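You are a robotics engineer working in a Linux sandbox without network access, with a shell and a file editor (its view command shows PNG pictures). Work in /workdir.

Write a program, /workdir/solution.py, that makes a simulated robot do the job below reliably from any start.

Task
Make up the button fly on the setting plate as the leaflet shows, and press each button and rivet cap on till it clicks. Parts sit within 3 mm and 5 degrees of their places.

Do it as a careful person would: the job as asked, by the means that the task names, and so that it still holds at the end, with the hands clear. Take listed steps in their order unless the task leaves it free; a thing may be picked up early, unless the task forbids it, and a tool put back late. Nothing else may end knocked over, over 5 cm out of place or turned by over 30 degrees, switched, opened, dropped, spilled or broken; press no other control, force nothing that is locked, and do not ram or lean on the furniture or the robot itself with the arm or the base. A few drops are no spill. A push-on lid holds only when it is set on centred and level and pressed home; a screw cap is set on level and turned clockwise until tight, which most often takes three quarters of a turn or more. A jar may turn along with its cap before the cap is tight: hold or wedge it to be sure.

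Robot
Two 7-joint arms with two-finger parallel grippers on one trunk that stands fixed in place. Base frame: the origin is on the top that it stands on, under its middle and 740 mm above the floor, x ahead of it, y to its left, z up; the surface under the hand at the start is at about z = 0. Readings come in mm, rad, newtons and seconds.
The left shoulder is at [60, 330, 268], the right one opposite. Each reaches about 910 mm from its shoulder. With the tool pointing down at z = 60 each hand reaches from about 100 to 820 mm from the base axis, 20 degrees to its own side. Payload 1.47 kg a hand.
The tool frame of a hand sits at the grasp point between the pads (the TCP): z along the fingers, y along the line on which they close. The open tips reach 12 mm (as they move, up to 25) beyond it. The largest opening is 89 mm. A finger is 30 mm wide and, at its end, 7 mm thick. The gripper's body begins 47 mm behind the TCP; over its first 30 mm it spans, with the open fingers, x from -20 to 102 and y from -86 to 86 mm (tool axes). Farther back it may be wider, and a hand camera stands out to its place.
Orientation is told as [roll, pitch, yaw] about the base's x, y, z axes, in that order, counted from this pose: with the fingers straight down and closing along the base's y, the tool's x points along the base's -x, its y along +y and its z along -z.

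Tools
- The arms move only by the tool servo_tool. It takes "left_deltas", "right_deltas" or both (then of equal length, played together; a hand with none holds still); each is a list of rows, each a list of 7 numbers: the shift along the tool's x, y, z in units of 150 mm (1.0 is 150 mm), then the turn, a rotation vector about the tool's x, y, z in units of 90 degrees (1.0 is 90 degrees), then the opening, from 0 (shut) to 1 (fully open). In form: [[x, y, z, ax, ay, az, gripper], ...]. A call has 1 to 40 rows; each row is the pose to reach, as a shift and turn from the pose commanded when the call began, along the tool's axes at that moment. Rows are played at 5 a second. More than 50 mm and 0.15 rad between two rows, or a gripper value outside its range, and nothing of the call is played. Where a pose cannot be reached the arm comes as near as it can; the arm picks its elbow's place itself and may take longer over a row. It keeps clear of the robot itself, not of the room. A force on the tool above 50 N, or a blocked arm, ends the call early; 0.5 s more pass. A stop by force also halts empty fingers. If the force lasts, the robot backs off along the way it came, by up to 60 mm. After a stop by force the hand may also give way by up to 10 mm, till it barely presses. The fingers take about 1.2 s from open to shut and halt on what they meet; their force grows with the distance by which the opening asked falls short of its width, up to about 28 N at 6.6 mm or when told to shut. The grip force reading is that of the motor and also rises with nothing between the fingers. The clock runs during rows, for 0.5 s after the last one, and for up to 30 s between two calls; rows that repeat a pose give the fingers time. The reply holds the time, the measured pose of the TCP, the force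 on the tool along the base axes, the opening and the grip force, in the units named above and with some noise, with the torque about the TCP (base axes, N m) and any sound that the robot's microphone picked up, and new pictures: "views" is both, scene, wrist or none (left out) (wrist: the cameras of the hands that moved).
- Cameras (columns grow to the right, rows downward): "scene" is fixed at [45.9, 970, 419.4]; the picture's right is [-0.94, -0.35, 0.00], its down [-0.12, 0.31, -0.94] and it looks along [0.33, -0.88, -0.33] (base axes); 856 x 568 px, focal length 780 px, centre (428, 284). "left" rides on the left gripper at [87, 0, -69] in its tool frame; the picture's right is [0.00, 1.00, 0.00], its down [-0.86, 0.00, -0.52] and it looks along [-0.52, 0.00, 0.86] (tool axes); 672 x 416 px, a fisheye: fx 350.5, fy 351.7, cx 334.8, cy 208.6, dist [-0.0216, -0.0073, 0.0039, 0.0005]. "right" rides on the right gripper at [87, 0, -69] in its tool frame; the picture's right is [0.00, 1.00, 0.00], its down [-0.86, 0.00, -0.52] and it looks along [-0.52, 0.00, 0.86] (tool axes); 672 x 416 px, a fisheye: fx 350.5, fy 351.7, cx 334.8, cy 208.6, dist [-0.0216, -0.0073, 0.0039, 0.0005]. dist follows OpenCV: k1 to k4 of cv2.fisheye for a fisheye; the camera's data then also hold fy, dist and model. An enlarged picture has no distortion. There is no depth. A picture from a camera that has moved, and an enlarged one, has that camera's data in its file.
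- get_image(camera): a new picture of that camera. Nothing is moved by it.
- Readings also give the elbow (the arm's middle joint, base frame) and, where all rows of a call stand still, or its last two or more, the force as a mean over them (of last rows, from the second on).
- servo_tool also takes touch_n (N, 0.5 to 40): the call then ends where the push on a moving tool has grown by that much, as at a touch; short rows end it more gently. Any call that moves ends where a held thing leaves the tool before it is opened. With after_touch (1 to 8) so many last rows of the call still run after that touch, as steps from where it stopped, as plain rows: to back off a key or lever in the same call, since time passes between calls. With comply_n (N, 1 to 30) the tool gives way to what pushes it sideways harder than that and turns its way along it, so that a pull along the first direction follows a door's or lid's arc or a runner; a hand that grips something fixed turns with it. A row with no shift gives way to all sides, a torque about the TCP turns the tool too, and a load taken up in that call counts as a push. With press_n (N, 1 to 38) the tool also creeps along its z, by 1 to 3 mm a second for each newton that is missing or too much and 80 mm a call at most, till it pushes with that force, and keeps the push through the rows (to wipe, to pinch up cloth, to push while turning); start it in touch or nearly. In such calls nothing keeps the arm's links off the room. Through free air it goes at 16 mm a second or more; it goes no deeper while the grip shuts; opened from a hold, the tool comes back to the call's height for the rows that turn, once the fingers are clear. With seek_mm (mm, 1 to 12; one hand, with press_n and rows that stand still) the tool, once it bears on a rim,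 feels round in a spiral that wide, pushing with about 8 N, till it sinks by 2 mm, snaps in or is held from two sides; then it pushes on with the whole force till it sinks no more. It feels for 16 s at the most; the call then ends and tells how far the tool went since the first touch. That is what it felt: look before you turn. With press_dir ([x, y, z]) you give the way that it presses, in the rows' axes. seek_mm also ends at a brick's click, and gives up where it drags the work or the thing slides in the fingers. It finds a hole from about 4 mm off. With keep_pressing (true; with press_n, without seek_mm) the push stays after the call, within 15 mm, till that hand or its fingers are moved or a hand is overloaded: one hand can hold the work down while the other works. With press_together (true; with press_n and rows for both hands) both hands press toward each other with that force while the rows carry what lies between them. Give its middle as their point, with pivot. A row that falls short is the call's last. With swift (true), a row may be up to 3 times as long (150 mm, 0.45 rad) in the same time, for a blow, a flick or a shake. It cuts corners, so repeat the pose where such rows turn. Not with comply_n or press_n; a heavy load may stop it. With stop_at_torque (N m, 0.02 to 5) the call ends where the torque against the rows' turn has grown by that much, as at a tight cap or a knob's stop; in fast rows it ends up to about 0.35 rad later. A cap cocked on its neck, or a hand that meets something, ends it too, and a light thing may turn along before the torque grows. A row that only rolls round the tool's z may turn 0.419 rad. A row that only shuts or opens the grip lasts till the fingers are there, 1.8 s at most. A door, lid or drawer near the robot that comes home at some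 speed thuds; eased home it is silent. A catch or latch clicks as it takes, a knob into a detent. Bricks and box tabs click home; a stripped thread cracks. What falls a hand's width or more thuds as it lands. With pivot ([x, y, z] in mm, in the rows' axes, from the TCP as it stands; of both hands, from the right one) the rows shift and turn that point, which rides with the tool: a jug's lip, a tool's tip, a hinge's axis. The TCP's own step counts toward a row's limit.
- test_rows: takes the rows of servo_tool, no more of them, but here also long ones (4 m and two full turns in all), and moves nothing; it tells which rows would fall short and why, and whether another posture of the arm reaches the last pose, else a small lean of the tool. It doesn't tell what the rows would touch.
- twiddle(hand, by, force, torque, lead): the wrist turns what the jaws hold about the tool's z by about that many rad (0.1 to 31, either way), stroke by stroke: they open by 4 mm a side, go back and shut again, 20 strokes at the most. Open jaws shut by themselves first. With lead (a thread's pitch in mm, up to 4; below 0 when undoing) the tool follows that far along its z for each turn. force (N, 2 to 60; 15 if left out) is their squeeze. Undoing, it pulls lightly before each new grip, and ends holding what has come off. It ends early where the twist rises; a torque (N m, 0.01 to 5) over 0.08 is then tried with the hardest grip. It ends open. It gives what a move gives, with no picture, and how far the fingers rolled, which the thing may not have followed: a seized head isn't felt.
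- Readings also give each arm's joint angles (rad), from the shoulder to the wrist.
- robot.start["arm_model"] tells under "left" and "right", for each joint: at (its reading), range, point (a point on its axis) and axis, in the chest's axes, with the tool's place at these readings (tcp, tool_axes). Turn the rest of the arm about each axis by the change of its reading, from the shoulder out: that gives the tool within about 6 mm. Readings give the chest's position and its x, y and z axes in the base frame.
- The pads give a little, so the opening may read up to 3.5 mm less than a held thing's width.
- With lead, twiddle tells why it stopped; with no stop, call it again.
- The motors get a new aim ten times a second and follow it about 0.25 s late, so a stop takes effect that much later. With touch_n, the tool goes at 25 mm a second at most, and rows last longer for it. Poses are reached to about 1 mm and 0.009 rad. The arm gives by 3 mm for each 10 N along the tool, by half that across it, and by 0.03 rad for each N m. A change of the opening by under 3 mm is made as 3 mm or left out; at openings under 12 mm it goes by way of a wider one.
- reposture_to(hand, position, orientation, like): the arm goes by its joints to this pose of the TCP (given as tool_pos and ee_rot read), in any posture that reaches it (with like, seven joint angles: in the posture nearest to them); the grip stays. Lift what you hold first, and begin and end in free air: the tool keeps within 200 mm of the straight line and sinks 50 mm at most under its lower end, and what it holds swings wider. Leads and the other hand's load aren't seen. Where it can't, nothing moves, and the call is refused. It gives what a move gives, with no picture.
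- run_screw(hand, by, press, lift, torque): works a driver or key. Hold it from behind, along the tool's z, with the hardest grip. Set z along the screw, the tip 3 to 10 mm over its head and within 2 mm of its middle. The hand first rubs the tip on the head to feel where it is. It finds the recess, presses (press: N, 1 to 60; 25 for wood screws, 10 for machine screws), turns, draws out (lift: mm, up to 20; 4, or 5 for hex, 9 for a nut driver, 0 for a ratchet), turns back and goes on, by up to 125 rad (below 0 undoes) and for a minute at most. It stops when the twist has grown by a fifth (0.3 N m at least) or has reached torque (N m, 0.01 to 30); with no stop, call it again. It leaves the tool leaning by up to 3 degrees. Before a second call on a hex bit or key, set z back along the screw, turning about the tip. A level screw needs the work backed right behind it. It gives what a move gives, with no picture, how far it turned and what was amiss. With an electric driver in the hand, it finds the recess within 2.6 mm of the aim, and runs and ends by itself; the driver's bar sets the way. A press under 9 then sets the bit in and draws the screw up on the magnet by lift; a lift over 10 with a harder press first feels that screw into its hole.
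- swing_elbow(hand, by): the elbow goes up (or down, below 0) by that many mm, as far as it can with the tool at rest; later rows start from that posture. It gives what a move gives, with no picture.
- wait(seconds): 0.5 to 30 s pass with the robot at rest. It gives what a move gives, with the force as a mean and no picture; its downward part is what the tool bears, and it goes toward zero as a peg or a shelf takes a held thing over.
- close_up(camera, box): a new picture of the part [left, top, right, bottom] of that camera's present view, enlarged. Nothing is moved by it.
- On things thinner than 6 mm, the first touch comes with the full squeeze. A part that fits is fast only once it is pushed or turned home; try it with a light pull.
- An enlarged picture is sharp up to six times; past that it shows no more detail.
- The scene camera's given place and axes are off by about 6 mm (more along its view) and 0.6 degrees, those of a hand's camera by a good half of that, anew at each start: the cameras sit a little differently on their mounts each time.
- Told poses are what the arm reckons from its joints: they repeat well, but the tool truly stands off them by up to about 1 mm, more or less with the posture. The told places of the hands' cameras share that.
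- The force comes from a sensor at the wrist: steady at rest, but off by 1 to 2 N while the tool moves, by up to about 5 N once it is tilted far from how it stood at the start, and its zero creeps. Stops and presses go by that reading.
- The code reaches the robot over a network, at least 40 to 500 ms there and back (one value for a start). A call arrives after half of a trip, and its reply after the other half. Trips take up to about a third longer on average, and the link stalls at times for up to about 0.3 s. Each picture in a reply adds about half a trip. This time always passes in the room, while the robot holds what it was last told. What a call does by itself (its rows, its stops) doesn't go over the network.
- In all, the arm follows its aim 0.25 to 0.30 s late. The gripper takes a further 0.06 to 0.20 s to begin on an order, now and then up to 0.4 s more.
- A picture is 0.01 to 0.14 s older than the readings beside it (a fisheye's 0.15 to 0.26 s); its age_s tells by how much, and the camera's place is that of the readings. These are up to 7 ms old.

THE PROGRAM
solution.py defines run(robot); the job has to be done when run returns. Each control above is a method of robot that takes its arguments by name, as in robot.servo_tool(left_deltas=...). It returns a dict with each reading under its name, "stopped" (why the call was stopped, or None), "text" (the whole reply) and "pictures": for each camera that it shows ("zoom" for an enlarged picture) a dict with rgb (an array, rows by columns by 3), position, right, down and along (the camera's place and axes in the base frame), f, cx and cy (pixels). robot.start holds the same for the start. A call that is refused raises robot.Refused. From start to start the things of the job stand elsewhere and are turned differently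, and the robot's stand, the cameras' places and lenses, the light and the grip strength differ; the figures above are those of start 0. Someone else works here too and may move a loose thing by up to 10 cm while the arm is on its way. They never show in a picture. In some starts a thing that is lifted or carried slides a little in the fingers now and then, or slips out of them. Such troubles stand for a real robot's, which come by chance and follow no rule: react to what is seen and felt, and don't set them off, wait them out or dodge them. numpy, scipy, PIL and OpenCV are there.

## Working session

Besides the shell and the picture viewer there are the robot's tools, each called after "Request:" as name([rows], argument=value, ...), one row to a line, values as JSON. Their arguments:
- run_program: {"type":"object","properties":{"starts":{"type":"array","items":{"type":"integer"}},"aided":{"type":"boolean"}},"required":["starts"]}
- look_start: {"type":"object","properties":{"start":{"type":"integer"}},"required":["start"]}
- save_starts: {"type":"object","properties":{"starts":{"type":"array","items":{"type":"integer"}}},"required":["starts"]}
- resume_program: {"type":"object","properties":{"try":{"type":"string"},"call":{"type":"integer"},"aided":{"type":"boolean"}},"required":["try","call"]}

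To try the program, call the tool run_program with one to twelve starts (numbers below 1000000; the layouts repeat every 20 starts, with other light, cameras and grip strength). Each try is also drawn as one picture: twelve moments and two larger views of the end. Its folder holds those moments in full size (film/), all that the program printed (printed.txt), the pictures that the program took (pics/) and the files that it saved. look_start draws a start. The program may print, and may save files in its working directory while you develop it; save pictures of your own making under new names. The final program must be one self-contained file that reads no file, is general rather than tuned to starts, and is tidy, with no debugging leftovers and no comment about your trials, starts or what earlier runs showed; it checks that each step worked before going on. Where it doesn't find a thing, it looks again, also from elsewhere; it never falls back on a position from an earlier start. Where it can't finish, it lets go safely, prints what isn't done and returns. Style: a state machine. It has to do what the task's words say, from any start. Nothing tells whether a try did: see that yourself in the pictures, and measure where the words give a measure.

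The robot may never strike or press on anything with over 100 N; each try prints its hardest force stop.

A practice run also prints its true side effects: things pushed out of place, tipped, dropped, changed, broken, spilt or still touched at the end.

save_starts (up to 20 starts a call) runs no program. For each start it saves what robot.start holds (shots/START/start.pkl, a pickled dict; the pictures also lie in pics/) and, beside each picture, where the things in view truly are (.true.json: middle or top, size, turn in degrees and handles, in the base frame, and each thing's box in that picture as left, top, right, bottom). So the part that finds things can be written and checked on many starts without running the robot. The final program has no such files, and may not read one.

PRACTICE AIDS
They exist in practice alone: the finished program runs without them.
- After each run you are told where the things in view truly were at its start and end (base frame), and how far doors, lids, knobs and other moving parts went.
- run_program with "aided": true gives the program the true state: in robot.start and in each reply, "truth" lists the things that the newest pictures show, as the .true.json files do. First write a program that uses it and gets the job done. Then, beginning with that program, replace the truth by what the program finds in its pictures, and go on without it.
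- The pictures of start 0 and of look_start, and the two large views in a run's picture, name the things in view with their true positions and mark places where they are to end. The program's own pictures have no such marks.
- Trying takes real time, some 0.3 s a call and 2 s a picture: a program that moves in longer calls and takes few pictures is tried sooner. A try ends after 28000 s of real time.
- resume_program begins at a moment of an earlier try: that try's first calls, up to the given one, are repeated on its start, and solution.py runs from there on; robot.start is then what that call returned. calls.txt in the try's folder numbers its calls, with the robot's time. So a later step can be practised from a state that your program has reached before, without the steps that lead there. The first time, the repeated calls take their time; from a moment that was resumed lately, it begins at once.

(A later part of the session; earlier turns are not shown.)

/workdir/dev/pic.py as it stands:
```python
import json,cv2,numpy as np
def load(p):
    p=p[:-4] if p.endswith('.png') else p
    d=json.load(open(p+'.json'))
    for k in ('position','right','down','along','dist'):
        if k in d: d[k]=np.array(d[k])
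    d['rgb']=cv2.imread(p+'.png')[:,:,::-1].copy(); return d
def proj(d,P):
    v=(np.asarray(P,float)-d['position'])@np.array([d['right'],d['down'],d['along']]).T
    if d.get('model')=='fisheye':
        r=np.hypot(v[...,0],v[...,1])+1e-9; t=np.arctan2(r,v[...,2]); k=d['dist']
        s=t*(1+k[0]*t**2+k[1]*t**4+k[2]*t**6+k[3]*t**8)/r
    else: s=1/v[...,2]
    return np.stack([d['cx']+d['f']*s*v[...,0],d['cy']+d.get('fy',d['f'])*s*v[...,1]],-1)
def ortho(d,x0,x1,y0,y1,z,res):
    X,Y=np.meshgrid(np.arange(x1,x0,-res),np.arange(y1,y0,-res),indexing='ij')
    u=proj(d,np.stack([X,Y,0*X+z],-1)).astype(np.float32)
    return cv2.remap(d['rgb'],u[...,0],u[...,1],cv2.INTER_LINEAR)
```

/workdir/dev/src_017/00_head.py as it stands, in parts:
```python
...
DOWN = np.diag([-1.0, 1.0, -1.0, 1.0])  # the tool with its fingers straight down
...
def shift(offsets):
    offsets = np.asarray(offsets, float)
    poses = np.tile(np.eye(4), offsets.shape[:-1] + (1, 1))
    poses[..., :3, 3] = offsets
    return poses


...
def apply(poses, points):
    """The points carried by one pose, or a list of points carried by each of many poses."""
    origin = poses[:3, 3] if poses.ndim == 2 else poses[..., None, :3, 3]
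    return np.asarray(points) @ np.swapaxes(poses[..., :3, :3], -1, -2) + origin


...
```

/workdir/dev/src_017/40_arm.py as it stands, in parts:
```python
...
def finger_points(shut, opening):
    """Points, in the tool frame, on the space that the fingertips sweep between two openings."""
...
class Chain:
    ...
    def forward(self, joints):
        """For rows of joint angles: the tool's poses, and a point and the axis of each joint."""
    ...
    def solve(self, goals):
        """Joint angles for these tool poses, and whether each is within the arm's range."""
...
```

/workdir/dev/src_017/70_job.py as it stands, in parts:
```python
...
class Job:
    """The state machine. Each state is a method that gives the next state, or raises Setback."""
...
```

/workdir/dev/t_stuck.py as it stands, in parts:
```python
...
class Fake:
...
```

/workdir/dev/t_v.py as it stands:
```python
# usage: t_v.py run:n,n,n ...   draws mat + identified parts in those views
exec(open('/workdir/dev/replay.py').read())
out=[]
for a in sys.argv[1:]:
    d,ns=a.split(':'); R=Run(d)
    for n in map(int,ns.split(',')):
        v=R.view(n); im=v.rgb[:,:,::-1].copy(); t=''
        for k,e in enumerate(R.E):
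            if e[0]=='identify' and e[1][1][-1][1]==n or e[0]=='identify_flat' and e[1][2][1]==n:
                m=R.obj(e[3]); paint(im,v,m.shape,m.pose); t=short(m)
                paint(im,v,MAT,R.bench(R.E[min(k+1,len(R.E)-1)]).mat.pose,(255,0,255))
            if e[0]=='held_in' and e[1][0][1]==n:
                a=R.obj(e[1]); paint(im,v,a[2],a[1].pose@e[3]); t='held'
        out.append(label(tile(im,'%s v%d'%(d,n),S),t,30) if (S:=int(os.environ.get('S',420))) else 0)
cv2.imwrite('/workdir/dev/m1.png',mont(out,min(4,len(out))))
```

```bash
cd /workdir; grep -n "" runs/017_start100/log.txt | sed -n '194,204p;432,456p' | cut -c1-220; grep -n "identify_flat" runs/017_start100/log.txt | sed -n '6,40p' | cut -c1-170; grep -n "" runs/017_start100/log.txt | sed -n '716,733p' | cut -c1-240
```

```text
194: 196.3         #128 servo_ left [ 167.39 -259.08   75.1 ] rot [-0.002, -0.003, -0.342] F [0.1, 0.0, -0.7] w 14.8 
195: 196.3      identify [[ 158.76 -255.91    6.  ] [v40 v50] steel [0. 0. 1.]] -> tack[ 159.13 -255.3     6.  ]/0 s=0.65 e=11 (0.5s)
196: 196.3      refit [tack[ 158.76 -255.91    6.  ]/0 v50] -> True (0.5s)
197: 196.3      _best_grip [[tack[ 159.13 -255.3     6.  ]/0]] -> grip(left tack[ 159.13 -255.3     6.  ]/0 direct=True w=3 cost=4.3 lean=0 inhand=[ 9.    0.   28.55] z[ 0.  0. -1.]) (0.1s)
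198: 196.3 PICK real 362
199: 196.3           aim [ 167.6  -258.34   28.55] [0.0, 0.0, -0.344]
200: 200.2         #130 servo_ left [ 167.29 -258.58   39.6 ] rot [-0.002, -0.003, -0.342] F [-0.2, 0.4, -0.4] w 14.8 
201: 200.2   SETBACK pick the left hand fell short
202: 200.2 RECOVER real 366
203: 201.3         #131 wait right [ 527.1 -301.7  398. ] rot [-0.1, -0.031, -0.728] F [0.0, -0.2, -0.1] w 0.0 
204: 202.5         #132 wait left [ 167.39 -258.78   39.9 ] rot [-0.002, -0.003, -0.342] F [0.1, 0.2, -0.3] w 14.8 
432: 432.7         #253 repost right [410.  -41.3 120. ] rot [-0.002, -0.002, -3.14] F [0.2, -0.4, -0.5] w 14.0  q [ 0.69  0.1  -0.    2.26  0.    0.79  0.68] dq 0.00
433: 434.9         #254 servo_ right [410.8 -41.1 119.6] rot [0.0, -0.002, -3.138] F [0.3, -0.4, -0.4] w 80.3 
434: 434.9      identify_flat [leather patch [409.96 -41.29  24.  ] v83] -> leather patch[409.72 -40.37  23.99]/0 s=0.78 e=18 (0.4s)
435: 434.9      refit [leather patch[409.96 -41.29  24.  ]/0 v83] -> True (0.4s)
436: 434.9      _best_grip [[leather patch[409.72 -40.37  23.99]/0]] -> grip(right leather patch[409.72 -40.37  23.99]/0 direct=True w=68 cost=0.6 lean=0 inhand=[ 0.    0.   14.53] z[ 0. -0. -1.]) (0.1s)
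437: 434.9 PICK real 719
438: 434.9           aim [409.72 -40.37  38.52] [-0.0, 0.0, 3.139]
439: 441.2         #256 servo_ right [410.  -40.5  38.7] rot [0.0, -0.002, 3.136] F [0.3, -0.2, -0.6] w 80.3 
440: 443.5         #257 servo_ right [410.1 -40.6  38.9] rot [0.0, 0.0, 3.136] F [0.2, -0.3, -0.4] w 68.0 
441: 445.3         #258 servo_ right [409.9 -40.8  68.4] rot [0.0, -0.002, 3.136] F [0.2, -0.2, -1.0] w 68.0 
442: 445.3 CARRY real 735
443: 447.5         #259 repost right [254.8 224.4  68.9] rot [0.004, -0.009, -1.607] F [-0.1, 0.0, -0.7] w 61.2 stopped (right hand): the held thing left the tool; the commanded pose is now the measured one q [ 1.25  0.5
444: 447.5   SETBACK carry stopped (right hand): the held thing left the tool; the commanded pose is now the measured one
445: 447.5 RECOVER real 739
446: 448.7         #260 wait right [254.6 223.9  68.9] rot [0.004, -0.009, -1.609] F [0.3, -0.1, -0.8] w 61.2 
447: 449.9         #261 wait left [499.79 487.22 398.7 ] rot [0.014, 0.1, -0.618] F [0.6, 0.2, -0.2] w 54.7 
448: 449.9 INSPECT real 741
449: 452.1         #262 repost right [271.1 153.7 143.4] rot [0.002, -0.016, -1.571] F [0.1, -0.1, -0.9] w 61.2  q [ 1.18  0.29 -0.02  1.92 -0.    0.95 -0.41] dq 0.02
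450: 453.3         #263 wait right [271.2 153.7 143.3] rot [0.002, -0.016, -1.571] F [0.2, -0.2, -0.8] w 61.2 
451: 453.3      is_seated [v84 seat] -> True (0.5s)
452: 453.3 SEARCH real 746
453: 455.4         #265 repost right [333.8  63.7 226.7] rot [-0.002, 0.32, -1.567] F [0.4, 0.1, -0.8] w 61.2  q [ 0.98 -0.13 -0.09  2.27  0.27  0.77 -0.85] dq 0.09
454: 456.6         #266 wait right [334.   63.9 226.6] rot [-0.002, 0.318, -1.567] F [0.3, 0.0, -0.8] w 61.2 
455: 456.6      _new_spots [v85 .] -> [[229.96 159.05  26.  ] [230.41  68.91  26.  ] [231.19 102.13  26.  ] [230.33  84.09  26.  ] [229.19 123.94  26.  ] [313.92 115.93  30.  ] [312.8  152.43  30.  ] [312.61 189.87  30. 
456: 456.6      _scan [right [332.25  91.55  68.65] .] -> [v85 []] (3.0s)
585: 632.2      identify_flat [leather patch [249.6  199.74  10.  ] v115] -> leather patch[295.56 221.74  24.  ]/0 s=0.45 e=-7 (0.1s)
710: 775.1      identify_flat [leather patch [268.27 199.92  10.  ] v143] -> leather patch[247.49 227.79  24.  ]/0 s=0.45 e=6 (0.2s)
719: 780.7      identify_flat [leather patch [247.49 227.79  24.  ] v144] -> leather patch[258.72 217.32  30.26]/21 s=0.86 e=80 (0.1s)
725: 784.1      identify_flat [leather patch [258.72 217.32  30.26] v145] -> leather patch[258.77 217.58  30.78]/20 s=0.86 e=80 (0.6s)
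760: 818.5      identify_flat [leather patch [267.74 195.2   10.  ] v152] -> leather patch[261.42 205.11  21.64]/5 s=0.90 e=35 (0.1s)
818: 883.4      identify_flat [leather patch [233.17 198.12  10.  ] v165] -> leather patch[232.12 187.22  23.3 ]/4 s=0.55 e=6 (0.2s)
967:1060.1      identify_flat [leather patch [255.25 199.79  10.  ] v197] -> leather patch[257.74 210.66  27.99]/0 s=0.83 e=48 (0.1s)
976:1068.4      identify_flat [leather patch [257.74 210.66  27.99] v198] -> leather patch[256.93 211.64  24.  ]/0 s=0.69 e=18 (0.2s)
997:1085.5      identify_flat [leather patch [249.07 204.27  10.  ] v203] -> leather patch[258.37 210.53  28.  ]/0 s=0.72 e=32 (0.1s)
1005:1089.8      identify_flat [leather patch [258.37 210.53  28.  ] v204] -> leather patch[257.81 210.97  27.99]/0 s=0.74 e=20 (0.2s)
1028:1110.6      identify_flat [leather patch [260.17 199.33  10.  ] v208] -> leather patch[259.61 209.7   28.  ]/0 s=0.79 e=37 (0.1s)
1036:1115.0      identify_flat [leather patch [259.61 209.7   28.  ] v209] -> leather patch[259.25 208.37  24.  ]/0 s=0.79 e=22 (0.2s)
1050:1123.6      identify_flat [leather patch [258.56 205.14  10.  ] v212] -> leather patch[259.13 208.23  24.  ]/0 s=0.74 e=27 (0.2s)
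1059:1129.3      identify_flat [leather patch [259.13 208.23  24.  ] v213] -> leather patch[259.45 209.58  27.  ]/0 s=0.74 e=59 (0.2s)
1065:1133.5      identify_flat [leather patch [259.45 209.58  27.  ] v214] -> leather patch[259.18 208.46  24.  ]/0 s=0.80 e=22 (0.2s)
1079:1142.6      identify_flat [leather patch [260.01 206.6   10.  ] v217] -> leather patch[259.3  209.43  27.99]/0 s=0.71 e=23 (0.1s)
1087:1147.2      identify_flat [leather patch [259.3  209.43  27.99] v218] -> leather patch[259.3  210.08  27.99]/0 s=0.78 e=24 (0.2s)
1111:1169.6      identify_flat [leather patch [255.49 199.81  10.  ] v222] -> leather patch[255.41 210.29  27.99]/0 s=0.79 e=33 (0.1s)
1119:1177.0      identify_flat [leather patch [255.41 210.29  27.99] v223] -> leather patch[254.89 211.68  24.  ]/0 s=0.68 e=20 (0.2s)
716: 775.1 STUDY real 1105
717: 779.5         #461 repost left [249.99 226.52 173.  ] rot [0.001, -0.211, -2.88] F [0.0, -1.1, -0.2] w 54.7  q [ 0.38 -0.73 -0.01  2.79  0.12  1.25  0.58] dq 0.01
718: 780.7         #462 wait left [249.99 226.52 173.8 ] rot [0.0, -0.211, -2.882] F [0.4, -0.9, -0.2] w 54.7 
719: 780.7      identify_flat [leather patch [247.49 227.79  24.  ] v144] -> leather patch[258.72 217.32  30.26]/21 s=0.86 e=80 (0.1s)
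720: 780.7      refit [leather patch[247.49 227.79  24.  ]/0 v144 0.42] -> True (0.1s)
721: 780.7      _best_grip [[leather patch[258.72 217.32  30.26]/21]] -> grip(left leather patch[258.72 217.32  30.26]/21 direct=False w=34 cost=27.2 lean=10 inhand=[-0.    0.83 20.22] z[-0.     0.199 -0.98 ]) (0.3s)
722: 780.7 APPROACH real 1110
723: 782.6         #464 repost left [261.79 202.42 119.4 ] rot [-0.173, -0.057, 3.02] F [0.5, -0.2, -0.3] w 54.7  q [ 0.65 -0.55  0.01  2.86 -0.14  0.98  0.61] dq 0.01
724: 784.1         #465 servo_ left [261.79 202.42 119.4 ] rot [-0.171, -0.056, 3.02] F [0.4, -0.2, -0.5] w 46.8 
725: 784.1      identify_flat [leather patch [258.72 217.32  30.26] v145] -> leather patch[258.77 217.58  30.78]/20 s=0.86 e=80 (0.6s)
726: 784.1      refit [leather patch[258.72 217.32  30.26]/21 v145] -> True (0.6s)
727: 784.1      _best_grip [[leather patch[258.77 217.58  30.78]/20]] -> grip(left leather patch[258.77 217.58  30.78]/20 direct=False w=34 cost=24.2 lean=9 inhand=[ 0.    0.83 20.22] z[-0.     0.199 -0.98 ]) (0.2s)
728: 784.1 PICK real 1115
729: 784.1           aim [259.42 215.19  50.87] [-0.155, -0.046, 3.023]
730: 790.2         #467 servo_ left [259.49 214.92  50.4 ] rot [-0.152, -0.048, 3.027] F [0.6, -0.2, -0.2] w 46.8 
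731: 791.4         #468 servo_ left [260.49 213.92  54.9 ] rot [-0.154, -0.042, 3.028] F [-1.2, 2.6, 8.5] w 23.0 stopped in row 1 (left hand): the force on the tool passed its limit at 50 N (the readings are from after the 
732: 791.4   SETBACK pick stopped in row 1 (left hand): the force on the tool passed its limit at 50 N (the readings are from after the stop); the commanded pose is now the measured one
733: 791.4 RECOVER real 1123
```

```bash
cd /workdir/dev; S=480 python t_v.py 017_start100:84,115,144,145,152,197,198,213
```

```text
(no output)
```

View /workdir/dev/m1.png

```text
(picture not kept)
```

```bash
cd /workdir; sed -n '281,297p' runs/017_start92/calls.txt | cut -c1-330; echo; grep -h "left the tool\|has left the fingers" runs/01[3-7]_*/printed.txt | cut -d: -f1 | sort | uniq -c; for d in runs/01[3-7]_*; do awk -v d=$d '/_best_grip/{match($0,/grip\([a-z]+ [a-z ]+/); g=substr($0,RSTART,RLENGTH)} /SETBACK.*(left the tool|has left the fingers)/{print d, $1, $3, g}' $d/log.txt 2>/dev/null; done; ls -d runs/01[3-7]_* | wc -l
```

```text
281 548.8 s servo_tool
282 552.2 s servo_tool
283 553.8 s servo_tool
284 555.5 s servo_tool
285 556.0 s close_up
286 559.4 s reposture_to
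287 562.6 s reposture_to
288 565.0 s servo_tool
289 565.4 s close_up
290 571.9 s servo_tool
291 574.3 s servo_tool
292 576.3 s servo_tool
293 579.8 s reposture_to
294 581.8 s servo_tool
295 582.2 s close_up
296 585.8 s servo_tool
297 587.2 s servo_tool

      1 align
     11 carry
      2 inspect
      1 lower
      9 pick
      3 set_down
runs/013_start51 442.3 carry grip(left denim
runs/013_start51 629.7 carry grip(right button
runs/013_start51 742.7 set_down grip(right button
runs/014_start46 317.8 pick grip(left tack
runs/015_start37 453.9 set_down grip(left tack
runs/015_start37 564.1 pick grip(right rivet post
runs/015_start63 182.4 carry grip(left tack
runs/015_start63 346.5 set_down grip(left tack
runs/015_start63 511.4 carry grip(left denim
runs/015_start70 273.8 carry grip(left tack
runs/015_start71 191.5 pick grip(left tack
runs/016_start80 221.5 carry grip(left tack
runs/016_start81 368.0 align grip(left denim
runs/016_start85 155.3 pick grip(left tack
runs/016_start85 158.4 inspect grip(left tack
runs/016_start87 439.3 carry grip(left denim
runs/016_start88 105.1 pick grip(left tack
runs/017_start100 447.5 carry grip(right leather patch
runs/017_start100 1156.0 pick grip(right leather patch
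runs/017_start80 183.4 pick grip(left tack
runs/017_start80 346.6 pick grip(left tack
runs/017_start92 168.2 carry grip(left tack
runs/017_start92 495.7 carry grip(left denim
runs/017_start94 429.5 lower grip(left denim
runs/017_start94 545.8 pick grip(left denim
runs/017_start94 549.7 inspect grip(left denim
runs/017_start95 249.0 carry grip(left tack
60
```

```bash
cd /workdir; grep -H "held_in.*denim" runs/01[5-7]_*/log.txt | sed 's/runs\///; s/\/log.txt//; s/held_in//; s/  */ /g' | cut -c1-140; for d in 015_start63 016_start81 016_start87 017_start92 017_start94; do echo == $d; awk '/_best_grip/{den=($0 ~ /grip\([a-z]+ denim/)} {a[NR]=$0} /SETBACK.*(left the tool|has left the fingers)/{if(den&&!n++) for(i=NR-5;i<NR;i++) print a[i]}' runs/$d/log.txt | grep "#" | sed 's/  */ /g' | cut -c1-150; done
```

```text
015_start32: 402.0 [v88 left denim [57.08 -0. 19.11] z[-0. -0. -1.]] -> [56.35 -0.79 20.28] z[ 0.011 0.006 -1. ] (1.0s)
015_start37: 665.1 [v118 left denim [-56.85 0. 19. ] z[-0. 0. -1.]] -> [-57.36 -0.16 19.56] z[-0. -0.012 -1. ] (0.8s)
015_start42: 384.2 [v77 left denim [57.45 0. 19.29] z[ 0. -0. -1.]] -> [56.57 0.01 20.42] z[ 0.018 -0.006 -1. ] (1.0s)
015_start42: 393.9 [v78 left denim [56.57 0.01 20.42] z[ 0.018 -0.006 -1. ]] -> [56.68 -0.15 20.7 ] z[ 0.022 -0.006 -1. ] (1.0s)
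015_start42: 403.9 [v79 left denim [56.68 -0.15 20.7 ] z[ 0.022 -0.006 -1. ]] -> [56.62 -0.27 20.61] z[ 0.021 -0.007 -1. ] (0.8s)
015_start42: 413.5 [v80 left denim [56.62 -0.27 20.61] z[ 0.021 -0.007 -1. ]] -> [56.81 -0.3 20.76] z[ 0.022 -0.006 -1. ] (1.2s)
015_start42: 423.6 [v81 left denim [56.81 -0.3 20.76] z[ 0.022 -0.006 -1. ]] -> [56.58 -0.27 20.55] z[ 0.021 -0.008 -1. ] (0.9s)
015_start42: 433.4 [v82 left denim [56.58 -0.27 20.55] z[ 0.021 -0.008 -1. ]] -> [56.62 -0.29 20.48] z[ 0.02 -0.01 -1. ] (0.9s)
015_start42: 443.0 [v83 left denim [56.62 -0.29 20.48] z[ 0.02 -0.01 -1. ]] -> [56.63 -0.32 20.54] z[ 0.021 -0.01 -1. ] (0.9s)
015_start61: 389.4 [v84 left denim [-57.33 -0. 19.01] z[-0. -0. -1.]] -> [-57.32 -0.25 19.99] z[-0.007 -0.01 -1. ] (0.9s)
015_start63: 588.9 [v119 left denim [-57.21 0. 19.17] z[ 0. 0. -1.]] -> [-56.54 0.13 16.16] z[ 0.004 0.059 -0.998] (1.0s)
015_start63: 601.2 [v120 left denim [-56.54 0.13 16.16] z[ 0.004 0.059 -0.998]] -> [-56. 0.16 15.52] z[-0.003 0.083 -0.997] (1.0s)
015_start63: 612.9 [v121 left denim [-56. 0.16 15.52] z[-0.003 0.083 -0.997]] -> [-55.94 0.15 15.4 ] z[-0.003 0.086 -0.996] (0.9s)
015_start63: 624.7 [v122 left denim [-55.94 0.15 15.4 ] z[-0.003 0.086 -0.996]] -> [-55.93 0.17 15.51] z[-0.005 0.085 -0.996] (0.9s)
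015_start63: 635.7 [v123 left denim [-55.93 0.17 15.51] z[-0.005 0.085 -0.996]] -> [-55.94 0.11 15.47] z[-0.004 0.084 -0.996] (0.8s)
015_start63: 646.5 [v124 left denim [-55.94 0.11 15.47] z[-0.004 0.084 -0.996]] -> [-55.93 0.12 15.37] z[-0.003 0.085 -0.996] (0.8s)
015_start63: 658.0 [v125 left denim [-55.93 0.12 15.37] z[-0.003 0.085 -0.996]] -> [-55.93 0.1 15.43] z[-0.004 0.084 -0.996] (0.8s)
015_start63: 714.2 [v134 left denim [-119.99 0. 18.9 ] z[ 0. 0. -1.]] -> [-120.57 -0.82 19.56] z[ 0.001 -0.015 -1. ] (0.8s)
015_start64: 344.1 [v71 left denim [-56.85 -0. 19. ] z[ 0. 0. -1.]] -> [-57.03 0.35 19.4 ] z[ 0.001 -0.01 -1. ] (0.9s)
015_start67: 437.8 [v86 left denim [56.73 0. 19.4 ] z[ 0. 0. -1.]] -> [56.14 0.16 21.42] z[ 0.017 0.014 -1. ] (0.8s)
015_start70: 447.4 [v92 left denim [56.9 0. 18.71] z[ 0. 0. -1.]] -> [56.82 0.32 19.44] z[ 0.006 0.005 -1. ] (1.2s)
015_start71: 456.1 [v89 left denim [56.87 0. 19.11] z[-0. -0. -1.]] -> [56.11 -0.24 20.32] z[ 0.011 0.007 -1. ] (0.9s)
015_start74: 530.5 [v114 left denim [56.77 0. 18.1 ] z[ 0. -0. -1.]] -> [56.35 0.33 19.03] z[ 0.008 0.006 -1. ] (1.0s)
015_start75: 404.9 [v85 left denim [57.27 -0. 18.7 ] z[-0. -0. -1.]] -> [56.54 0.38 20.04] z[ 0.01 0.012 -1. ] (1.4s)
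015_start79: 613.7 [v122 left denim [56.81 0. 18.31] z[ 0. -0. -1.]] -> [56.48 0.25 19.43] z[ 0.005 0.015 -1. ] (0.9s)
016_start81: 423.9 [v93 left denim [-57.06 0. 18.49] z[-0. -0. -1.]] -> [-56.45 0.11 15.85] z[ 0.011 0.038 -0.999] (1.3s)
016_start81: 434.6 [v94 left denim [-56.45 0.11 15.85] z[ 0.011 0.038 -0.999]] -> [-55.65 0.08 15.3 ] z[ 0.004 0.062 -0.998] (0.9s)
016_start81: 444.4 [v95 left denim [-55.65 0.08 15.3 ] z[ 0.004 0.062 -0.998]] -> [-55.54 0.01 15.23] z[ 0.001 0.067 -0.998] (0.8s)
016_start81: 455.1 [v96 left denim [-55.54 0.01 15.23] z[ 0.001 0.067 -0.998]] -> [-55.56 0.01 15.24] z[ 0.001 0.067 -0.998] (0.7s)
016_start81: 464.8 [v97 left denim [-55.56 0.01 15.24] z[ 0.001 0.067 -0.998]] -> [-55.57 0.01 15.25] z[ 0.001 0.066 -0.998] (0.8s)
016_start81: 474.2 [v98 left denim [-55.57 0.01 15.25] z[ 0.001 0.066 -0.998]] -> [-55.55 0.01 15.23] z[ 0. 0.067 -0.998] (1.4s)
016_start81: 484.8 [v99 left denim [-55.55 0.01 15.23] z[ 0. 0.067 -0.998]] -> [-55.6 -0. 15.25] z[ 0.001 0.064 -0.998] (0.8s)
016_start81: 533.5 [v108 left denim [-120.07 0. 18.91] z[ 0. 0. -1.]] -> [-120.07 0. 18.91] z[ 0. 0. -1.] (0.7s)
016_start81: 544.0 [v109 left denim [-120.07 0. 18.91] z[ 0. 0. -1.]] -> [-118.97 0.77 23.25] z[-0.038 -0.03 -0.999] (1.6s)
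016_start82: 341.6 [v76 left denim [56.85 0. 18.62] z[-0. -0. -1.]] -> [56.43 0.42 19.64] z[ 0.008 0.008 -1. ] (0.8s)
016_start83: 466.5 [v81 left denim [-56.83 -0. 18.81] z[ 0. 0. -1.]] -> [-57.16 0.1 18.43] z[ 0. 0.007 -1. ] (0.8s)
016_start84: 360.1 [v71 left denim [-56.87 -0. 18.42] z[-0. -0. -1.]] -> [-57.28 0.4 19.01] z[ 0. -0.012 -1. ] (1.1s)
016_start85: 500.2 [v108 left denim [-56.75 0. 19.11] z[-0. -0. -1.]] -> [-57.39 -0.05 19.92] z[-0. -0.018 -1. ] (0.8s)
016_start86: 659.1 [v175 left denim [57.13 0. 18.72] z[ 0. -0. -1.]] -> [57.08 0.01 20.03] z[ 0.011 0.01 -1. ] (0.7s)
016_start87: 495.2 [v112 left denim [-57.15 -0. 20.81] z[-0. -0. -1.]] -> [-57.44 0.04 21.65] z[-0.003 -0.014 -1. ] (0.8s)
016_start88: 384.1 [v84 left denim [-57.1 0. 18.12] z[ 0. -0. -1.]] -> [-57.62 -0.39 19.18] z[-0.008 -0.01 -1. ] (1.2s)
016_start89: 322.6 [v68 left denim [-56.69 0. 18.4 ] z[ 0. -0. -1.]] -> [-56.93 0.19 19.7 ] z[-0.005 -0.019 -1. ] (1.5s)
016_start90: 343.2 [v70 left denim [-57.51 0. 18.51] z[-0. -0. -1.]] -> [-57.7 0.36 19.78] z[-0.006 -0.017 -1. ] (0.8s)
016_start91: 412.6 [v107 left denim [-56.83 0. 18.21] z[ 0. -0. -1.]] -> [-57.29 0.02 18.92] z[-0.001 -0.014 -1. ] (0.8s)
017_start100: 414.9 [v81 left denim [56.79 0. 19.13] z[ 0. 0. -1.]] -> [56.8 0.3 20.14] z[ 0.007 0.01 -1. ] (3.5s)
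017_start80: 493.8 [v117 left denim [-56.99 0. 18.61] z[ 0. 0. -1.]] -> [-57.33 0.24 19.48] z[-0.003 -0.013 -1. ] (1.0s)
017_start84: 386.4 [v75 left denim [-56.85 0. 18.72] z[ 0. 0. -1.]] -> [-57.44 0.19 19.35] z[-0.001 -0.01 -1. ] (1.8s)
017_start86: 812.9 [v206 left denim [57.06 0. 18.21] z[ 0. -0. -1.]] -> [56.81 0.09 20.14] z[ 0.019 0.009 -1. ] (0.7s)
017_start92: 541.9 [v95 left denim [44.77 -0. 20.33] z[-0. 0. -1.]] -> [44.53 0.19 22.05] z[ 0.014 0.012 -1. ] (1.1s)
017_start93: 473.4 [v87 left denim [-56.94 0. 18.1 ] z[-0. 0. -1.]] -> [-57.21 -0.3 19.39] z[-0.008 -0.014 -1. ] (0.9s)
017_start94: 426.5 [v76 left denim [56.66 0. 19.01] z[ 0. 0. -1.]] -> [56.3 0.1 20.57] z[ 0.017 0.005 -1. ] (1.6s)
017_start94: 606.4 [v118 left denim [-57.1 0. 17.81] z[ 0. -0. -1.]] -> [-57.32 0.11 18.77] z[-0. -0.02 -1. ] (0.8s)
017_start95: 474.0 [v102 left denim [-57.29 0. 17.92] z[-0. -0. -1.]] -> [-57.91 0.22 19.08] z[-0.004 -0.018 -1. ] (1.3s)
017_start96: 503.0 [v118 left denim [-57.19 0. 18.13] z[-0. -0. -1.]] -> [-57.48 -0.16 18.87] z[-0.002 -0.013 -1. ] (0.8s)
017_start97: 494.9 [v97 left denim [57.06 0. 18.22] z[ 0. 0. -1.]] -> [56.77 0.17 19.9 ] z[ 0.01 0.018 -1. ] (2.8s)
017_start98: 402.5 [v83 left denim [-56.77 0. 18.51] z[-0. -0. -1.]] -> [-56.93 0.02 19.84] z[-0.004 -0.022 -1. ] (1.2s)
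017_start99: 652.1 [v109 left denim [57.05 0. 18.42] z[ 0. -0. -1.]] -> [56.5 0.34 20.31] z[ 0.015 0.015 -1. ] (0.8s)
== 015_start63
 505.6 #279 servo_ left [393.57 343.67 45.78] rot [0.002, -0.002, -1.574] F [-0.2, -0.4, 0.2] w 54.3 
 507.5 #280 servo_ left [393.57 343.67 45.88] rot [0.002, -0.002, -1.574] F [0.1, -0.5, 0.4] w 42.0 
 509.4 #281 servo_ left [393.37 343.57 73.58] rot [0.002, -0.002, -1.574] F [-0.2, -0.2, -0.5] w 42.0 
 511.4 #282 repost left [323.47 134.87 74.38] rot [0.003, 0.007, -1.571] F [0.0, -0.4, 0.1] w 33.3 stopped (left hand): the held thing left the tool; 
== 016_start81
 365.1 #238 servo_ left [444.66 343.38 73.8 ] rot [0.0, -0.002, 1.574] F [-0.1, 0.4, -0.8] w 42.0 
 366.9 #239 repost left [364.66 123.08 73.3 ] rot [0.0, -0.002, 1.573] F [0.2, 0.4, -0.2] w 42.0 q [ 0.57 -0.04 0.03 2.6 0. 0.59 -0.97] dq 0.03
 368.0 #240 servo_ left [365.76 122.78 91.6 ] rot [0.0, -0.002, 1.574] F [0.1, 0.5, -0.2] w 35.3 stopped in row 4 (left hand): the held thing left the
== 016_start87
 433.6 #271 servo_ left [395.23 392.96 45.1 ] rot [0.0, 0.0, 1.574] F [0.2, -0.2, 0.3] w 54.7 
 435.6 #272 servo_ left [395.13 392.86 45. ] rot [0.0, 0.0, 1.574] F [0.2, 0.1, 0.2] w 42.0 
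 437.3 #273 servo_ left [394.53 392.66 74.3 ] rot [0.0, 0.0, 1.574] F [0.3, -0.4, -0.4] w 42.0 
 439.3 #274 repost left [314.63 172.46 73.4 ] rot [-0.003, -0.004, 1.566] F [0.2, -0.1, 0.0] w 35.1 stopped (left hand): the held thing left the tool;
== 017_start92
 489.6 #250 servo_ left [393.99 392.59 44.9 ] rot [0.0, -0.002, -1.572] F [0.1, 0.9, 0.2] w 54.7 
 491.9 #251 servo_ left [393.99 392.59 45. ] rot [0.0, -0.002, -1.564] F [0.4, 1.0, 0.3] w 42.0 
 493.8 #252 servo_ left [393.69 392.89 73.8 ] rot [0.0, -0.002, -1.564] F [0.1, 0.5, 0.0] w 42.0 
 495.7 #253 repost left [368.59 256.49 74.8 ] rot [0.002, 0.011, -1.571] F [-0.8, 0.8, -0.3] w 35.3 stopped (left hand): the held thing left the tool;
== 017_start94
 426.5 #217 servo_ left [315.27 124.28 92.7 ] rot [0.0, 0.0, -1.57] F [-0.1, -0.4, -0.1] w 42.0 
 429.5 #219 servo_ left [315.57 123.78 80.9 ] rot [0.0, 0.009, -1.569] F [-0.2, -0.5, 0.2] w 33.2 stopped in row 5 (left hand): the held thing left th
```

```bash
cd /workdir; sed -n '1005,1012p;1087,1096p' runs/017_start100/log.txt | sed 's/  */ /g' | cut -c1-230; grep -n "" runs/017_start100/calls.txt | awk '$2>1080 && $2<1098' ; sed -n '681,692p' runs/017_start92/log.txt | sed 's/  */ /g' | cut -c1-200; cat dev/t_stuck.py | head -40; cat dev/env.py
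```

```text
1089.8 identify_flat [leather patch [258.37 210.53 28. ] v204] -> leather patch[257.81 210.97 27.99]/0 s=0.74 e=20 (0.2s)
1089.8 refit [leather patch[258.37 210.53 28. ]/0 v204] -> True (0.2s)
1089.8 _best_grip [[leather patch[257.81 210.97 27.99]/0]] -> grip(right leather patch[257.81 210.97 27.99]/0 direct=True w=68 cost=8.1 lean=0 inhand=[ 0. 0. 16.33] z[-0. 0. -1.]) (0.1s)
1089.8 PICK real 1471
1089.8 aim [257.81 210.97 44.32] [-0.0, 0.0, -1.569]
1095.7 #667 servo_ right [258.2 210.9 44.7] rot [0.001, 0.0, -1.564] F [0.1, -0.9, -0.4] w 81.4 
1097.0 #668 servo_ right [258.2 212. 47.3] rot [0.002, 0.004, -1.572] F [-0.3, -0.9, 2.6] w 61.6 
1097.0 SETBACK pick the fingers read 61.6 mm on the leather patch
1147.2 identify_flat [leather patch [259.3 209.43 27.99] v218] -> leather patch[259.3 210.08 27.99]/0 s=0.78 e=24 (0.2s)
1147.2 refit [leather patch[259.3 209.43 27.99]/0 v218] -> True (0.2s)
1147.2 _best_grip [[leather patch[259.3 210.08 27.99]/0]] -> grip(right leather patch[259.3 210.08 27.99]/0 direct=True w=68 cost=13.1 lean=0 inhand=[20. 0. 16.33] z[ 0. 0. -1.]) (0.1s)
1147.2 PICK real 1551
1147.2 aim [259.23 190.08 44.32] [-0.0, 0.0, -1.574]
1153.1 #712 servo_ right [259.1 189.7 44. ] rot [-0.003, 0.002, -1.576] F [0.1, -1.0, -0.7] w 81.4 
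1155.0 #713 servo_ right [259.2 189.7 44.2] rot [-0.003, 0.002, -1.576] F [-0.1, -1.1, -0.5] w 67.0 
1156.0 #714 servo_ right [259.5 190.4 52.1] rot [-0.001, 0.005, -1.576] F [0.2, -1.1, -0.8] w 58.3 stopped in row 3 (right hand): the held thing left the tool; the commanded pose is now the measured one
1156.0 SETBACK pick stopped in row 3 (right hand): the held thing left the tool; the commanded pose is now the measured one
1156.0 RECOVER real 1569
657:657 1080.5 s reposture_to
658:658 1081.6 s wait
659:659 1081.8 s get_image
660:660 1084.3 s reposture_to
661:661 1085.5 s wait
662:662 1085.7 s get_image
663:663 1086.2 s close_up
664:664 1088.6 s reposture_to
665:665 1089.8 s servo_tool
666:666 1090.0 s close_up
667:667 1095.7 s servo_tool
668:668 1097.0 s servo_tool
 734.8 _best_grip [[denim[258.49 151.15 31.95]/4]] -> grip(right denim[258.49 151.15 31.95]/4 direct=False w=42 cost=0.6 lean=4 inhand=[57. -0. 18.36] z[ 0. -0. -1.]) (0.0s)
 734.8 PICK real 1257
 734.8 aim [306.82 148.02 53.42] [0.045, 0.057, -2.034]
 741.5 #385 servo_ right [306.7 147.9 52.7] rot [0.04, 0.059, -2.035] F [0.0, 0.2, 0.2] w 54.5 
 743.6 #386 servo_ right [306.8 148. 53.1] rot [0.042, 0.059, -2.035] F [0.0, 0.7, 0.5] w 42.0 
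 745.5 #387 servo_ right [306.9 148. 79.7] rot [0.04, 0.059, -2.035] F [0.1, 0.4, -0.2] w 42.0 
 745.5 SET_DOWN real 1271
 745.5 SETBACK set_down there is no free spot for the denim
 745.5 RECOVER real 1271
 746.9 #388 wait right [306.8 148. 79.5] rot [0.042, 0.059, -2.035] F [0.3, 0.3, -0.1] w 42.0 
 748.4 #389 wait left [499.79 486.99 398.6 ] rot [0.009, 0.101, -0.658] F [-0.1, 1.3, 0.1] w 54.5 
 748.4 SET_DOWN real 1275
exec(open('/workdir/dev/replay.py').read())
class Fake:
    class Refused(Exception): pass
def jobof(r,e):
    f=Fake(); f.start=pickle.load(open(r.d+'/start.pkl','rb')); job=Job(f)
    vars(job.bench).update({k:r.obj(v) for k,v in e[2].items() if k not in('fixed','bounds','stand')}); return job
def put(a,q,w,parked=False):
    a.joints=np.array(q); a.width=a.opening=w; a.pose=a.aim=a.chain.forward(a.joints[None])[0][0]; a.parked=parked
if __name__=='__main__':
    r=Run('012_start31'); job=jobof(r,r.E[-1]); R,Lf=job.arms; P=job.planner
    put(Lf,[1.06,.77,.01,1.36,-.15,1.06,1.63],27.5); put(R,[1.19,0.09,-1.15,1.5,-0.02,1.65,float(sys.argv[1])],27,True)
    S=P.obstacles(Lf,as_it_stands=True); end=P.parking(Lf)
    t,room,_=P.room(Lf,np.linspace(Lf.joints,end,15),S,27.5); print(np.c_[t[:,:3,3],room].round())
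    try: print(P.route(Lf,end))
    except NoWay as e: print(e)
import sys,pickle,time,glob,json,os; sys.path.insert(0,'/workdir/dev')
for f in sorted(glob.glob('/workdir/dev/src/[0-7]*.py')): exec(compile(open(f).read(),f,'exec'))
from pic import load; from mont import mont; from truth import things
np.set_printoptions(suppress=True,precision=2,linewidth=200)
class No:
    blocks=[]
    def hide(s,e,p): return np.zeros(p.shape[:-1],bool)
def paint(im,v,shape,pose,col=(0,255,0)):
    P,t,w=shape.outline(pose,v.eye)
    for u in v.pixels(P[v.sees(P)]): cv2.circle(im,tuple((u*16).astype(int).tolist()),14,col,-1,16,4)
    return im
def draw(v,shape,pose,size=280):
    im=paint(v.rgb[:,:,::-1].copy(),v,shape,pose)
    return cv2.getRectSubPix(im,(size,size),tuple(v.pixels(apply(pose,shape.middle)))) if size else im
NAMES={'button tack':TACK,'rivet post':POST,'jeans button':BUTTON,'rivet cap':CAP,'leather patch':PATCH,'denim fly piece':DENIM}
def corner(s):
    p=[t for t in things(s) if t['name']=='leather patch'][0]['centre']; return np.array([p[0]-94,p[1]+271.4,21])
```

```bash
cd /workdir/dev
cat > t_park.py <<'E'
exec(open('/workdir/dev/t_stuck.py').read().split("if __name__")[0])
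import re
for d in sorted(glob.glob('/workdir/runs/01[5-7]_*')):
    L=open(d+'/log.txt').read().splitlines()
    f=Fake(); f.start=pickle.load(open(d+'/start.pkl','rb')); job=Job(f); A={a.side:a for a in job.arms}
    den=False
    for i,l in enumerate(L):
        if 'held_in' in l: den='denim' in l
        if 'TICK_OFF' in l and den:
            den=False
            last=[x for x in L[:i] if 'servo_' in x][-1]; nxt=[x for x in L[i:] if 'repost' in x][0]
            num=lambda s:np.array([float(t) for t in re.findall(r'-?\d+\.?\d*',s)])
            br=re.findall(r'\[([^\]]*)\]',last); a=A['left']
            pose=shift(num(br[0])); pose[:3,:3]=Rotation.from_euler('xyz',num(br[1])).as_matrix()@DOWN[:3,:3]
            q0=a.chain.solve(pose[None])[0][0]; q1=num(re.findall(r'\[([^\]]*)\]',nxt)[-1])
            T=a.chain.forward(np.linspace(q0,q1,200))[0]; P=apply(T,finger_points(54,54)); z=P[...,2].min(axis=1); k=z.argmin()
            print(d[-12:],nxt.split()[3],pose[:3,3].round(),'yaw %.1f'%num(br[1])[2],'q0',q0[[0,1,3,5,6]],'low %.1f at %.2f'%(z[k],k/200),'q1[2] %.2f'%q1[2])
E
python t_park.py
```

```text
/015_start32 left [315. 174.  73.] yaw -1.6 q0 [ 0.55 -0.27  2.84  0.58  2.14] low 50.4 at 0.00 q1[2] -1.18
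/015_start37 left [315. 172.  73.] yaw 1.6 q0 [ 0.55 -0.27  2.84  0.56 -1.01] low 50.4 at 0.00 q1[2] -1.17
/015_start42 left [314. 174.  73.] yaw -1.6 q0 [ 0.56 -0.26  2.82  0.61  2.15] low 50.2 at 0.00 q1[2] -1.17
/015_start61 left [364. 123.  73.] yaw 1.6 q0 [ 0.6  -0.05  2.61  0.58 -0.95] low 50.5 at 0.00 q1[2] -0.03
/015_start63 left [314.  60.  73.] yaw 1.6 q0 [ 0.82 -0.04  2.61  0.57 -0.73] low 50.3 at 0.00 q1[2] -1.11
/015_start64 left [364. 122.  73.] yaw 1.6 q0 [ 0.6  -0.05  2.61  0.57 -0.97] low 50.4 at 0.00 q1[2] -0.01
/015_start67 left [314. 173.  73.] yaw -1.6 q0 [ 0.56 -0.28  2.84  0.57  2.17] low 50.3 at 0.00 q1[2] -1.18
/015_start70 left [365. 123.  73.] yaw -1.6 q0 [ 0.6  -0.05  2.61  0.57  2.18] low 50.7 at 0.00 q1[2] 0.02
/015_start71 left [364. 124.  73.] yaw -1.6 q0 [ 0.6  -0.05  2.61  0.58  2.19] low 50.6 at 0.00 q1[2] 0.01
/015_start74 left [314. 125.  72.] yaw -1.6 q0 [ 0.68 -0.18  2.75  0.56  2.26] low 50.3 at 0.00 q1[2] -1.15
/015_start75 left [365. 123.  73.] yaw -1.6 q0 [ 0.6  -0.05  2.61  0.57  2.19] low 50.5 at 0.00 q1[2] 0.01
/015_start79 left [314. 174.  73.] yaw -1.6 q0 [ 0.56 -0.28  2.84  0.57  2.14] low 50.3 at 0.00 q1[2] -1.17
/016_start81 left [365.  59.  73.] yaw 1.6 q0 [ 0.74  0.07  2.46  0.61 -0.77] low 50.0 at 0.00 q1[2] -0.02
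/016_start82 left [315. 174.  72.] yaw -1.6 q0 [ 0.55 -0.27  2.84  0.57  2.14] low 50.0 at 0.00 q1[2] -1.16
/016_start83 left [315. 123.  72.] yaw 1.6 q0 [ 0.68 -0.16  2.73  0.58 -0.9 ] low 49.9 at 0.00 q1[2] -1.13
/016_start84 left [364. 124.  72.] yaw 1.6 q0 [ 0.6  -0.05  2.62  0.56 -0.96] low 49.8 at 0.00 q1[2] -0.02
/016_start85 left [315. 123.  72.] yaw 1.6 q0 [ 0.69 -0.18  2.75  0.55 -0.86] low 49.6 at 0.00 q1[2] -1.14
/016_start86 left [315. 172.  72.] yaw -1.6 q0 [ 0.56 -0.27  2.84  0.57  2.14] low 49.8 at 0.00 q1[2] -1.17
/016_start87 left [314. 172.  72.] yaw 1.6 q0 [ 0.56 -0.28  2.85  0.56 -1.  ] low 49.8 at 0.00 q1[2] -1.16
/016_start88 left [315.  73.  73.] yaw 1.6 q0 [ 0.79 -0.07  2.63  0.57 -0.76] low 50.5 at 0.00 q1[2] 0.01
/016_start89 left [364. 124.  72.] yaw 1.6 q0 [ 0.6  -0.05  2.62  0.56 -0.94] low 49.7 at 0.00 q1[2] -0.02
/016_start90 left [364. 122.  72.] yaw 1.6 q0 [ 0.6  -0.05  2.61  0.57 -0.95] low 50.0 at 0.00 q1[2] -0.01
/016_start91 left [365. 123.  73.] yaw 1.6 q0 [ 0.6  -0.05  2.62  0.56 -0.96] low 50.3 at 0.00 q1[2] -0.02
017_start100 left [314. 172.  73.] yaw -1.6 q0 [ 0.56 -0.27  2.84  0.58  2.16] low 50.5 at 0.00 q1[2] -1.15
/017_start80 left [314. 172.  72.] yaw 1.6 q0 [ 0.56 -0.28  2.84  0.57 -1.01] low 50.1 at 0.00 q1[2] -1.15
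/017_start84 left [365. 122.  72.] yaw 1.6 q0 [ 0.6  -0.05  2.61  0.56 -0.96] low 50.2 at 0.00 q1[2] -0.01
/017_start86 left [314. 173.  72.] yaw -1.6 q0 [ 0.56 -0.27  2.84  0.57  2.17] low 49.9 at 0.00 q1[2] -1.14
/017_start92 left [314. 185.  72.] yaw -1.6 q0 [ 0.53 -0.3   2.87  0.56  2.13] low 49.9 at 0.00 q1[2] -1.15
/017_start93 left [364. 172.  73.] yaw 1.6 q0 [ 0.48 -0.13  2.7   0.56 -1.06] low 50.2 at 0.00 q1[2] -0.01
/017_start94 left [314. 123.  73.] yaw 1.6 q0 [ 0.69 -0.18  2.76  0.55 -0.87] low 50.7 at 0.00 q1[2] -1.11
/017_start95 left [366. 122.  72.] yaw 1.6 q0 [ 0.6  -0.04  2.61  0.56 -0.96] low 49.8 at 0.00 q1[2] -0.02
/017_start96 left [365. 122.  72.] yaw 1.6 q0 [ 0.6  -0.04  2.61  0.57 -0.95] low 49.9 at 0.00 q1[2] -0.02
/017_start97 left [314. 173.  72.] yaw -1.6 q0 [ 0.56 -0.28  2.85  0.56  2.15] low 49.7 at 0.00 q1[2] -1.13
/017_start98 left [365. 123.  73.] yaw 1.6 q0 [ 0.6  -0.06  2.62  0.55 -0.96] low 50.2 at 0.00 q1[2] -0.02
/017_start99 left [314. 174.  72.] yaw -1.6 q0 [ 0.56 -0.28  2.85  0.57  2.16] low 49.4 at 0.00 q1[2] -1.17
```

```bash
cd /workdir; cat > solution.py <<'E'
import numpy as np, cv2
def run(robot):
    out = []
    def snap(t):
        r = robot.close_up(camera="scene", box=[330, 330, 560, 480])
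        im = cv2.resize(np.asarray(r["pictures"]["zoom"]["rgb"])[:, :, ::-1].copy(), (460, 300))
        cv2.putText(im, t, (4, 18), 0, 0.6, (0, 255, 255), 2); out.append(im)
    def say(r): print([l for l in r["text"].splitlines() if "heard" in l], r["stopped"], r["clock"])
    snap("released")
    say(robot.reposture_to(hand="left", position=[499.8, 487.0, 398.7], orientation=[0.009, 0.101, -0.657], like=[0.85, 0.1, -1.22, 1.5, 0.0, 1.65, 2.13])); snap("left parked")
    say(robot.reposture_to(hand="right", position=[408.8, -38.9, 119.7], orientation=[0, 0, 0], like=[0.72, 0.1, 0, 2.26, 0.0, 0.78, -2.46])); snap("right over patch")
    say(robot.wait(seconds=7)); snap("7 s")
    say(robot.wait(seconds=7)); snap("14 s")
    say(robot.reposture_to(hand="right", position=[409, -40, 69], orientation=[0, 0, 0], like=[0.72, 0.1, 0, 2.26, 0.0, 0.78, -2.46])); snap("low")
    say(robot.reposture_to(hand="right", position=[248, 230, 75], orientation=[0, 0, -1.567], like=[1.27, 0.59, 0, 1.7, 0.0, 0.86, -0.34])); snap("over posts")
    say(robot.wait(seconds=20)); snap("20 s")
    cv2.imwrite("watch.png", np.vstack([np.hstack(out[:4]), np.hstack(out[4:])]))
E
```

```text
(no output)
```

Request:
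resume_program(try="017_start92", call=284, aided=true)

```text
start 92: the program ran to its end; ended at 608 s after 15 calls; force stops 0; side effects: none; picture: runs/018_start92/film.png
truly, at the start (base frame, mm): button tack middle [195.0, -5.0, 15.0], turned -90.0 degrees; button tack middle [207.0, -40.0, 15.0], turned -90.0 degrees; button tack middle [283.0, -33.0, 15.0], turned 57.0 degrees; button tack middle [137.0, -161.0, 6.0], turned 19.0 degrees; button tack middle [223.0, -261.0, 6.0], turned -157.0 degrees; rivet post middle [429.0, 36.0, 16.0], turned -24.0 degrees; rivet post middle [392.0, 200.0, 16.0], turned 62.0 degrees; denim fly piece middle [349.0, 373.0, 25.0], turned -90.0 degrees; leather patch middle [410.0, -40.0, 23.0], turned 0.0 degrees; jeans button middle [260.0, 0.0, 14.0], turned -90.0 degrees; jeans button middle [309.0, -164.0, 14.0], turned -12.0 degrees; jeans button middle [346.0, -149.0, 14.0], turned 121.0 degrees; jeans button middle [447.0, -156.0, 14.0], turned -37.0 degrees; jeans button middle [303.0, -119.0, 14.0], turned 50.0 degrees; rivet cap middle [437.0, -99.0, 13.0], turned -46.0 degrees; rivet cap middle [301.0, -75.0, 13.0], turned 117.0 degrees
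truly, at the end (base frame, mm): button tack middle [315.0, 116.0, 25.0], turned -60.0 degrees; button tack middle [315.0, 154.0, 25.0], turned -61.0 degrees; button tack middle [315.0, 192.0, 25.0], turned 46.0 degrees; button tack middle [315.0, 78.0, 25.0], turned 79.0 degrees; button tack middle [315.0, 230.0, 25.0], turned -74.0 degrees; rivet post middle [270.0, 230.0, 26.0], turned -22.0 degrees; rivet post middle [228.0, 230.0, 26.0], turned 64.0 degrees; denim fly piece middle [270.0, 153.0, 23.0], turned -90.0 degrees; leather patch middle [410.0, -40.0, 23.0], turned 0.0 degrees; jeans button middle [260.0, 0.0, 14.0], turned -90.0 degrees; jeans button middle [309.0, -164.0, 14.0], turned -12.0 degrees; jeans button middle [346.0, -149.0, 14.0], turned 121.0 degrees; jeans button middle [447.0, -156.0, 14.0], turned -37.0 degrees; jeans button middle [303.0, -119.0, 14.0], turned 50.0 degrees; rivet cap middle [437.0, -99.0, 13.0], turned -46.0 degrees; rivet cap middle [301.0, -75.0, 13.0], turned 117.0 degrees
[] None 559.0
[] None 562.1
[] None 570.7
[] None 579.3
[] None 581.2
[] None 586.1
[] None 607.6
```

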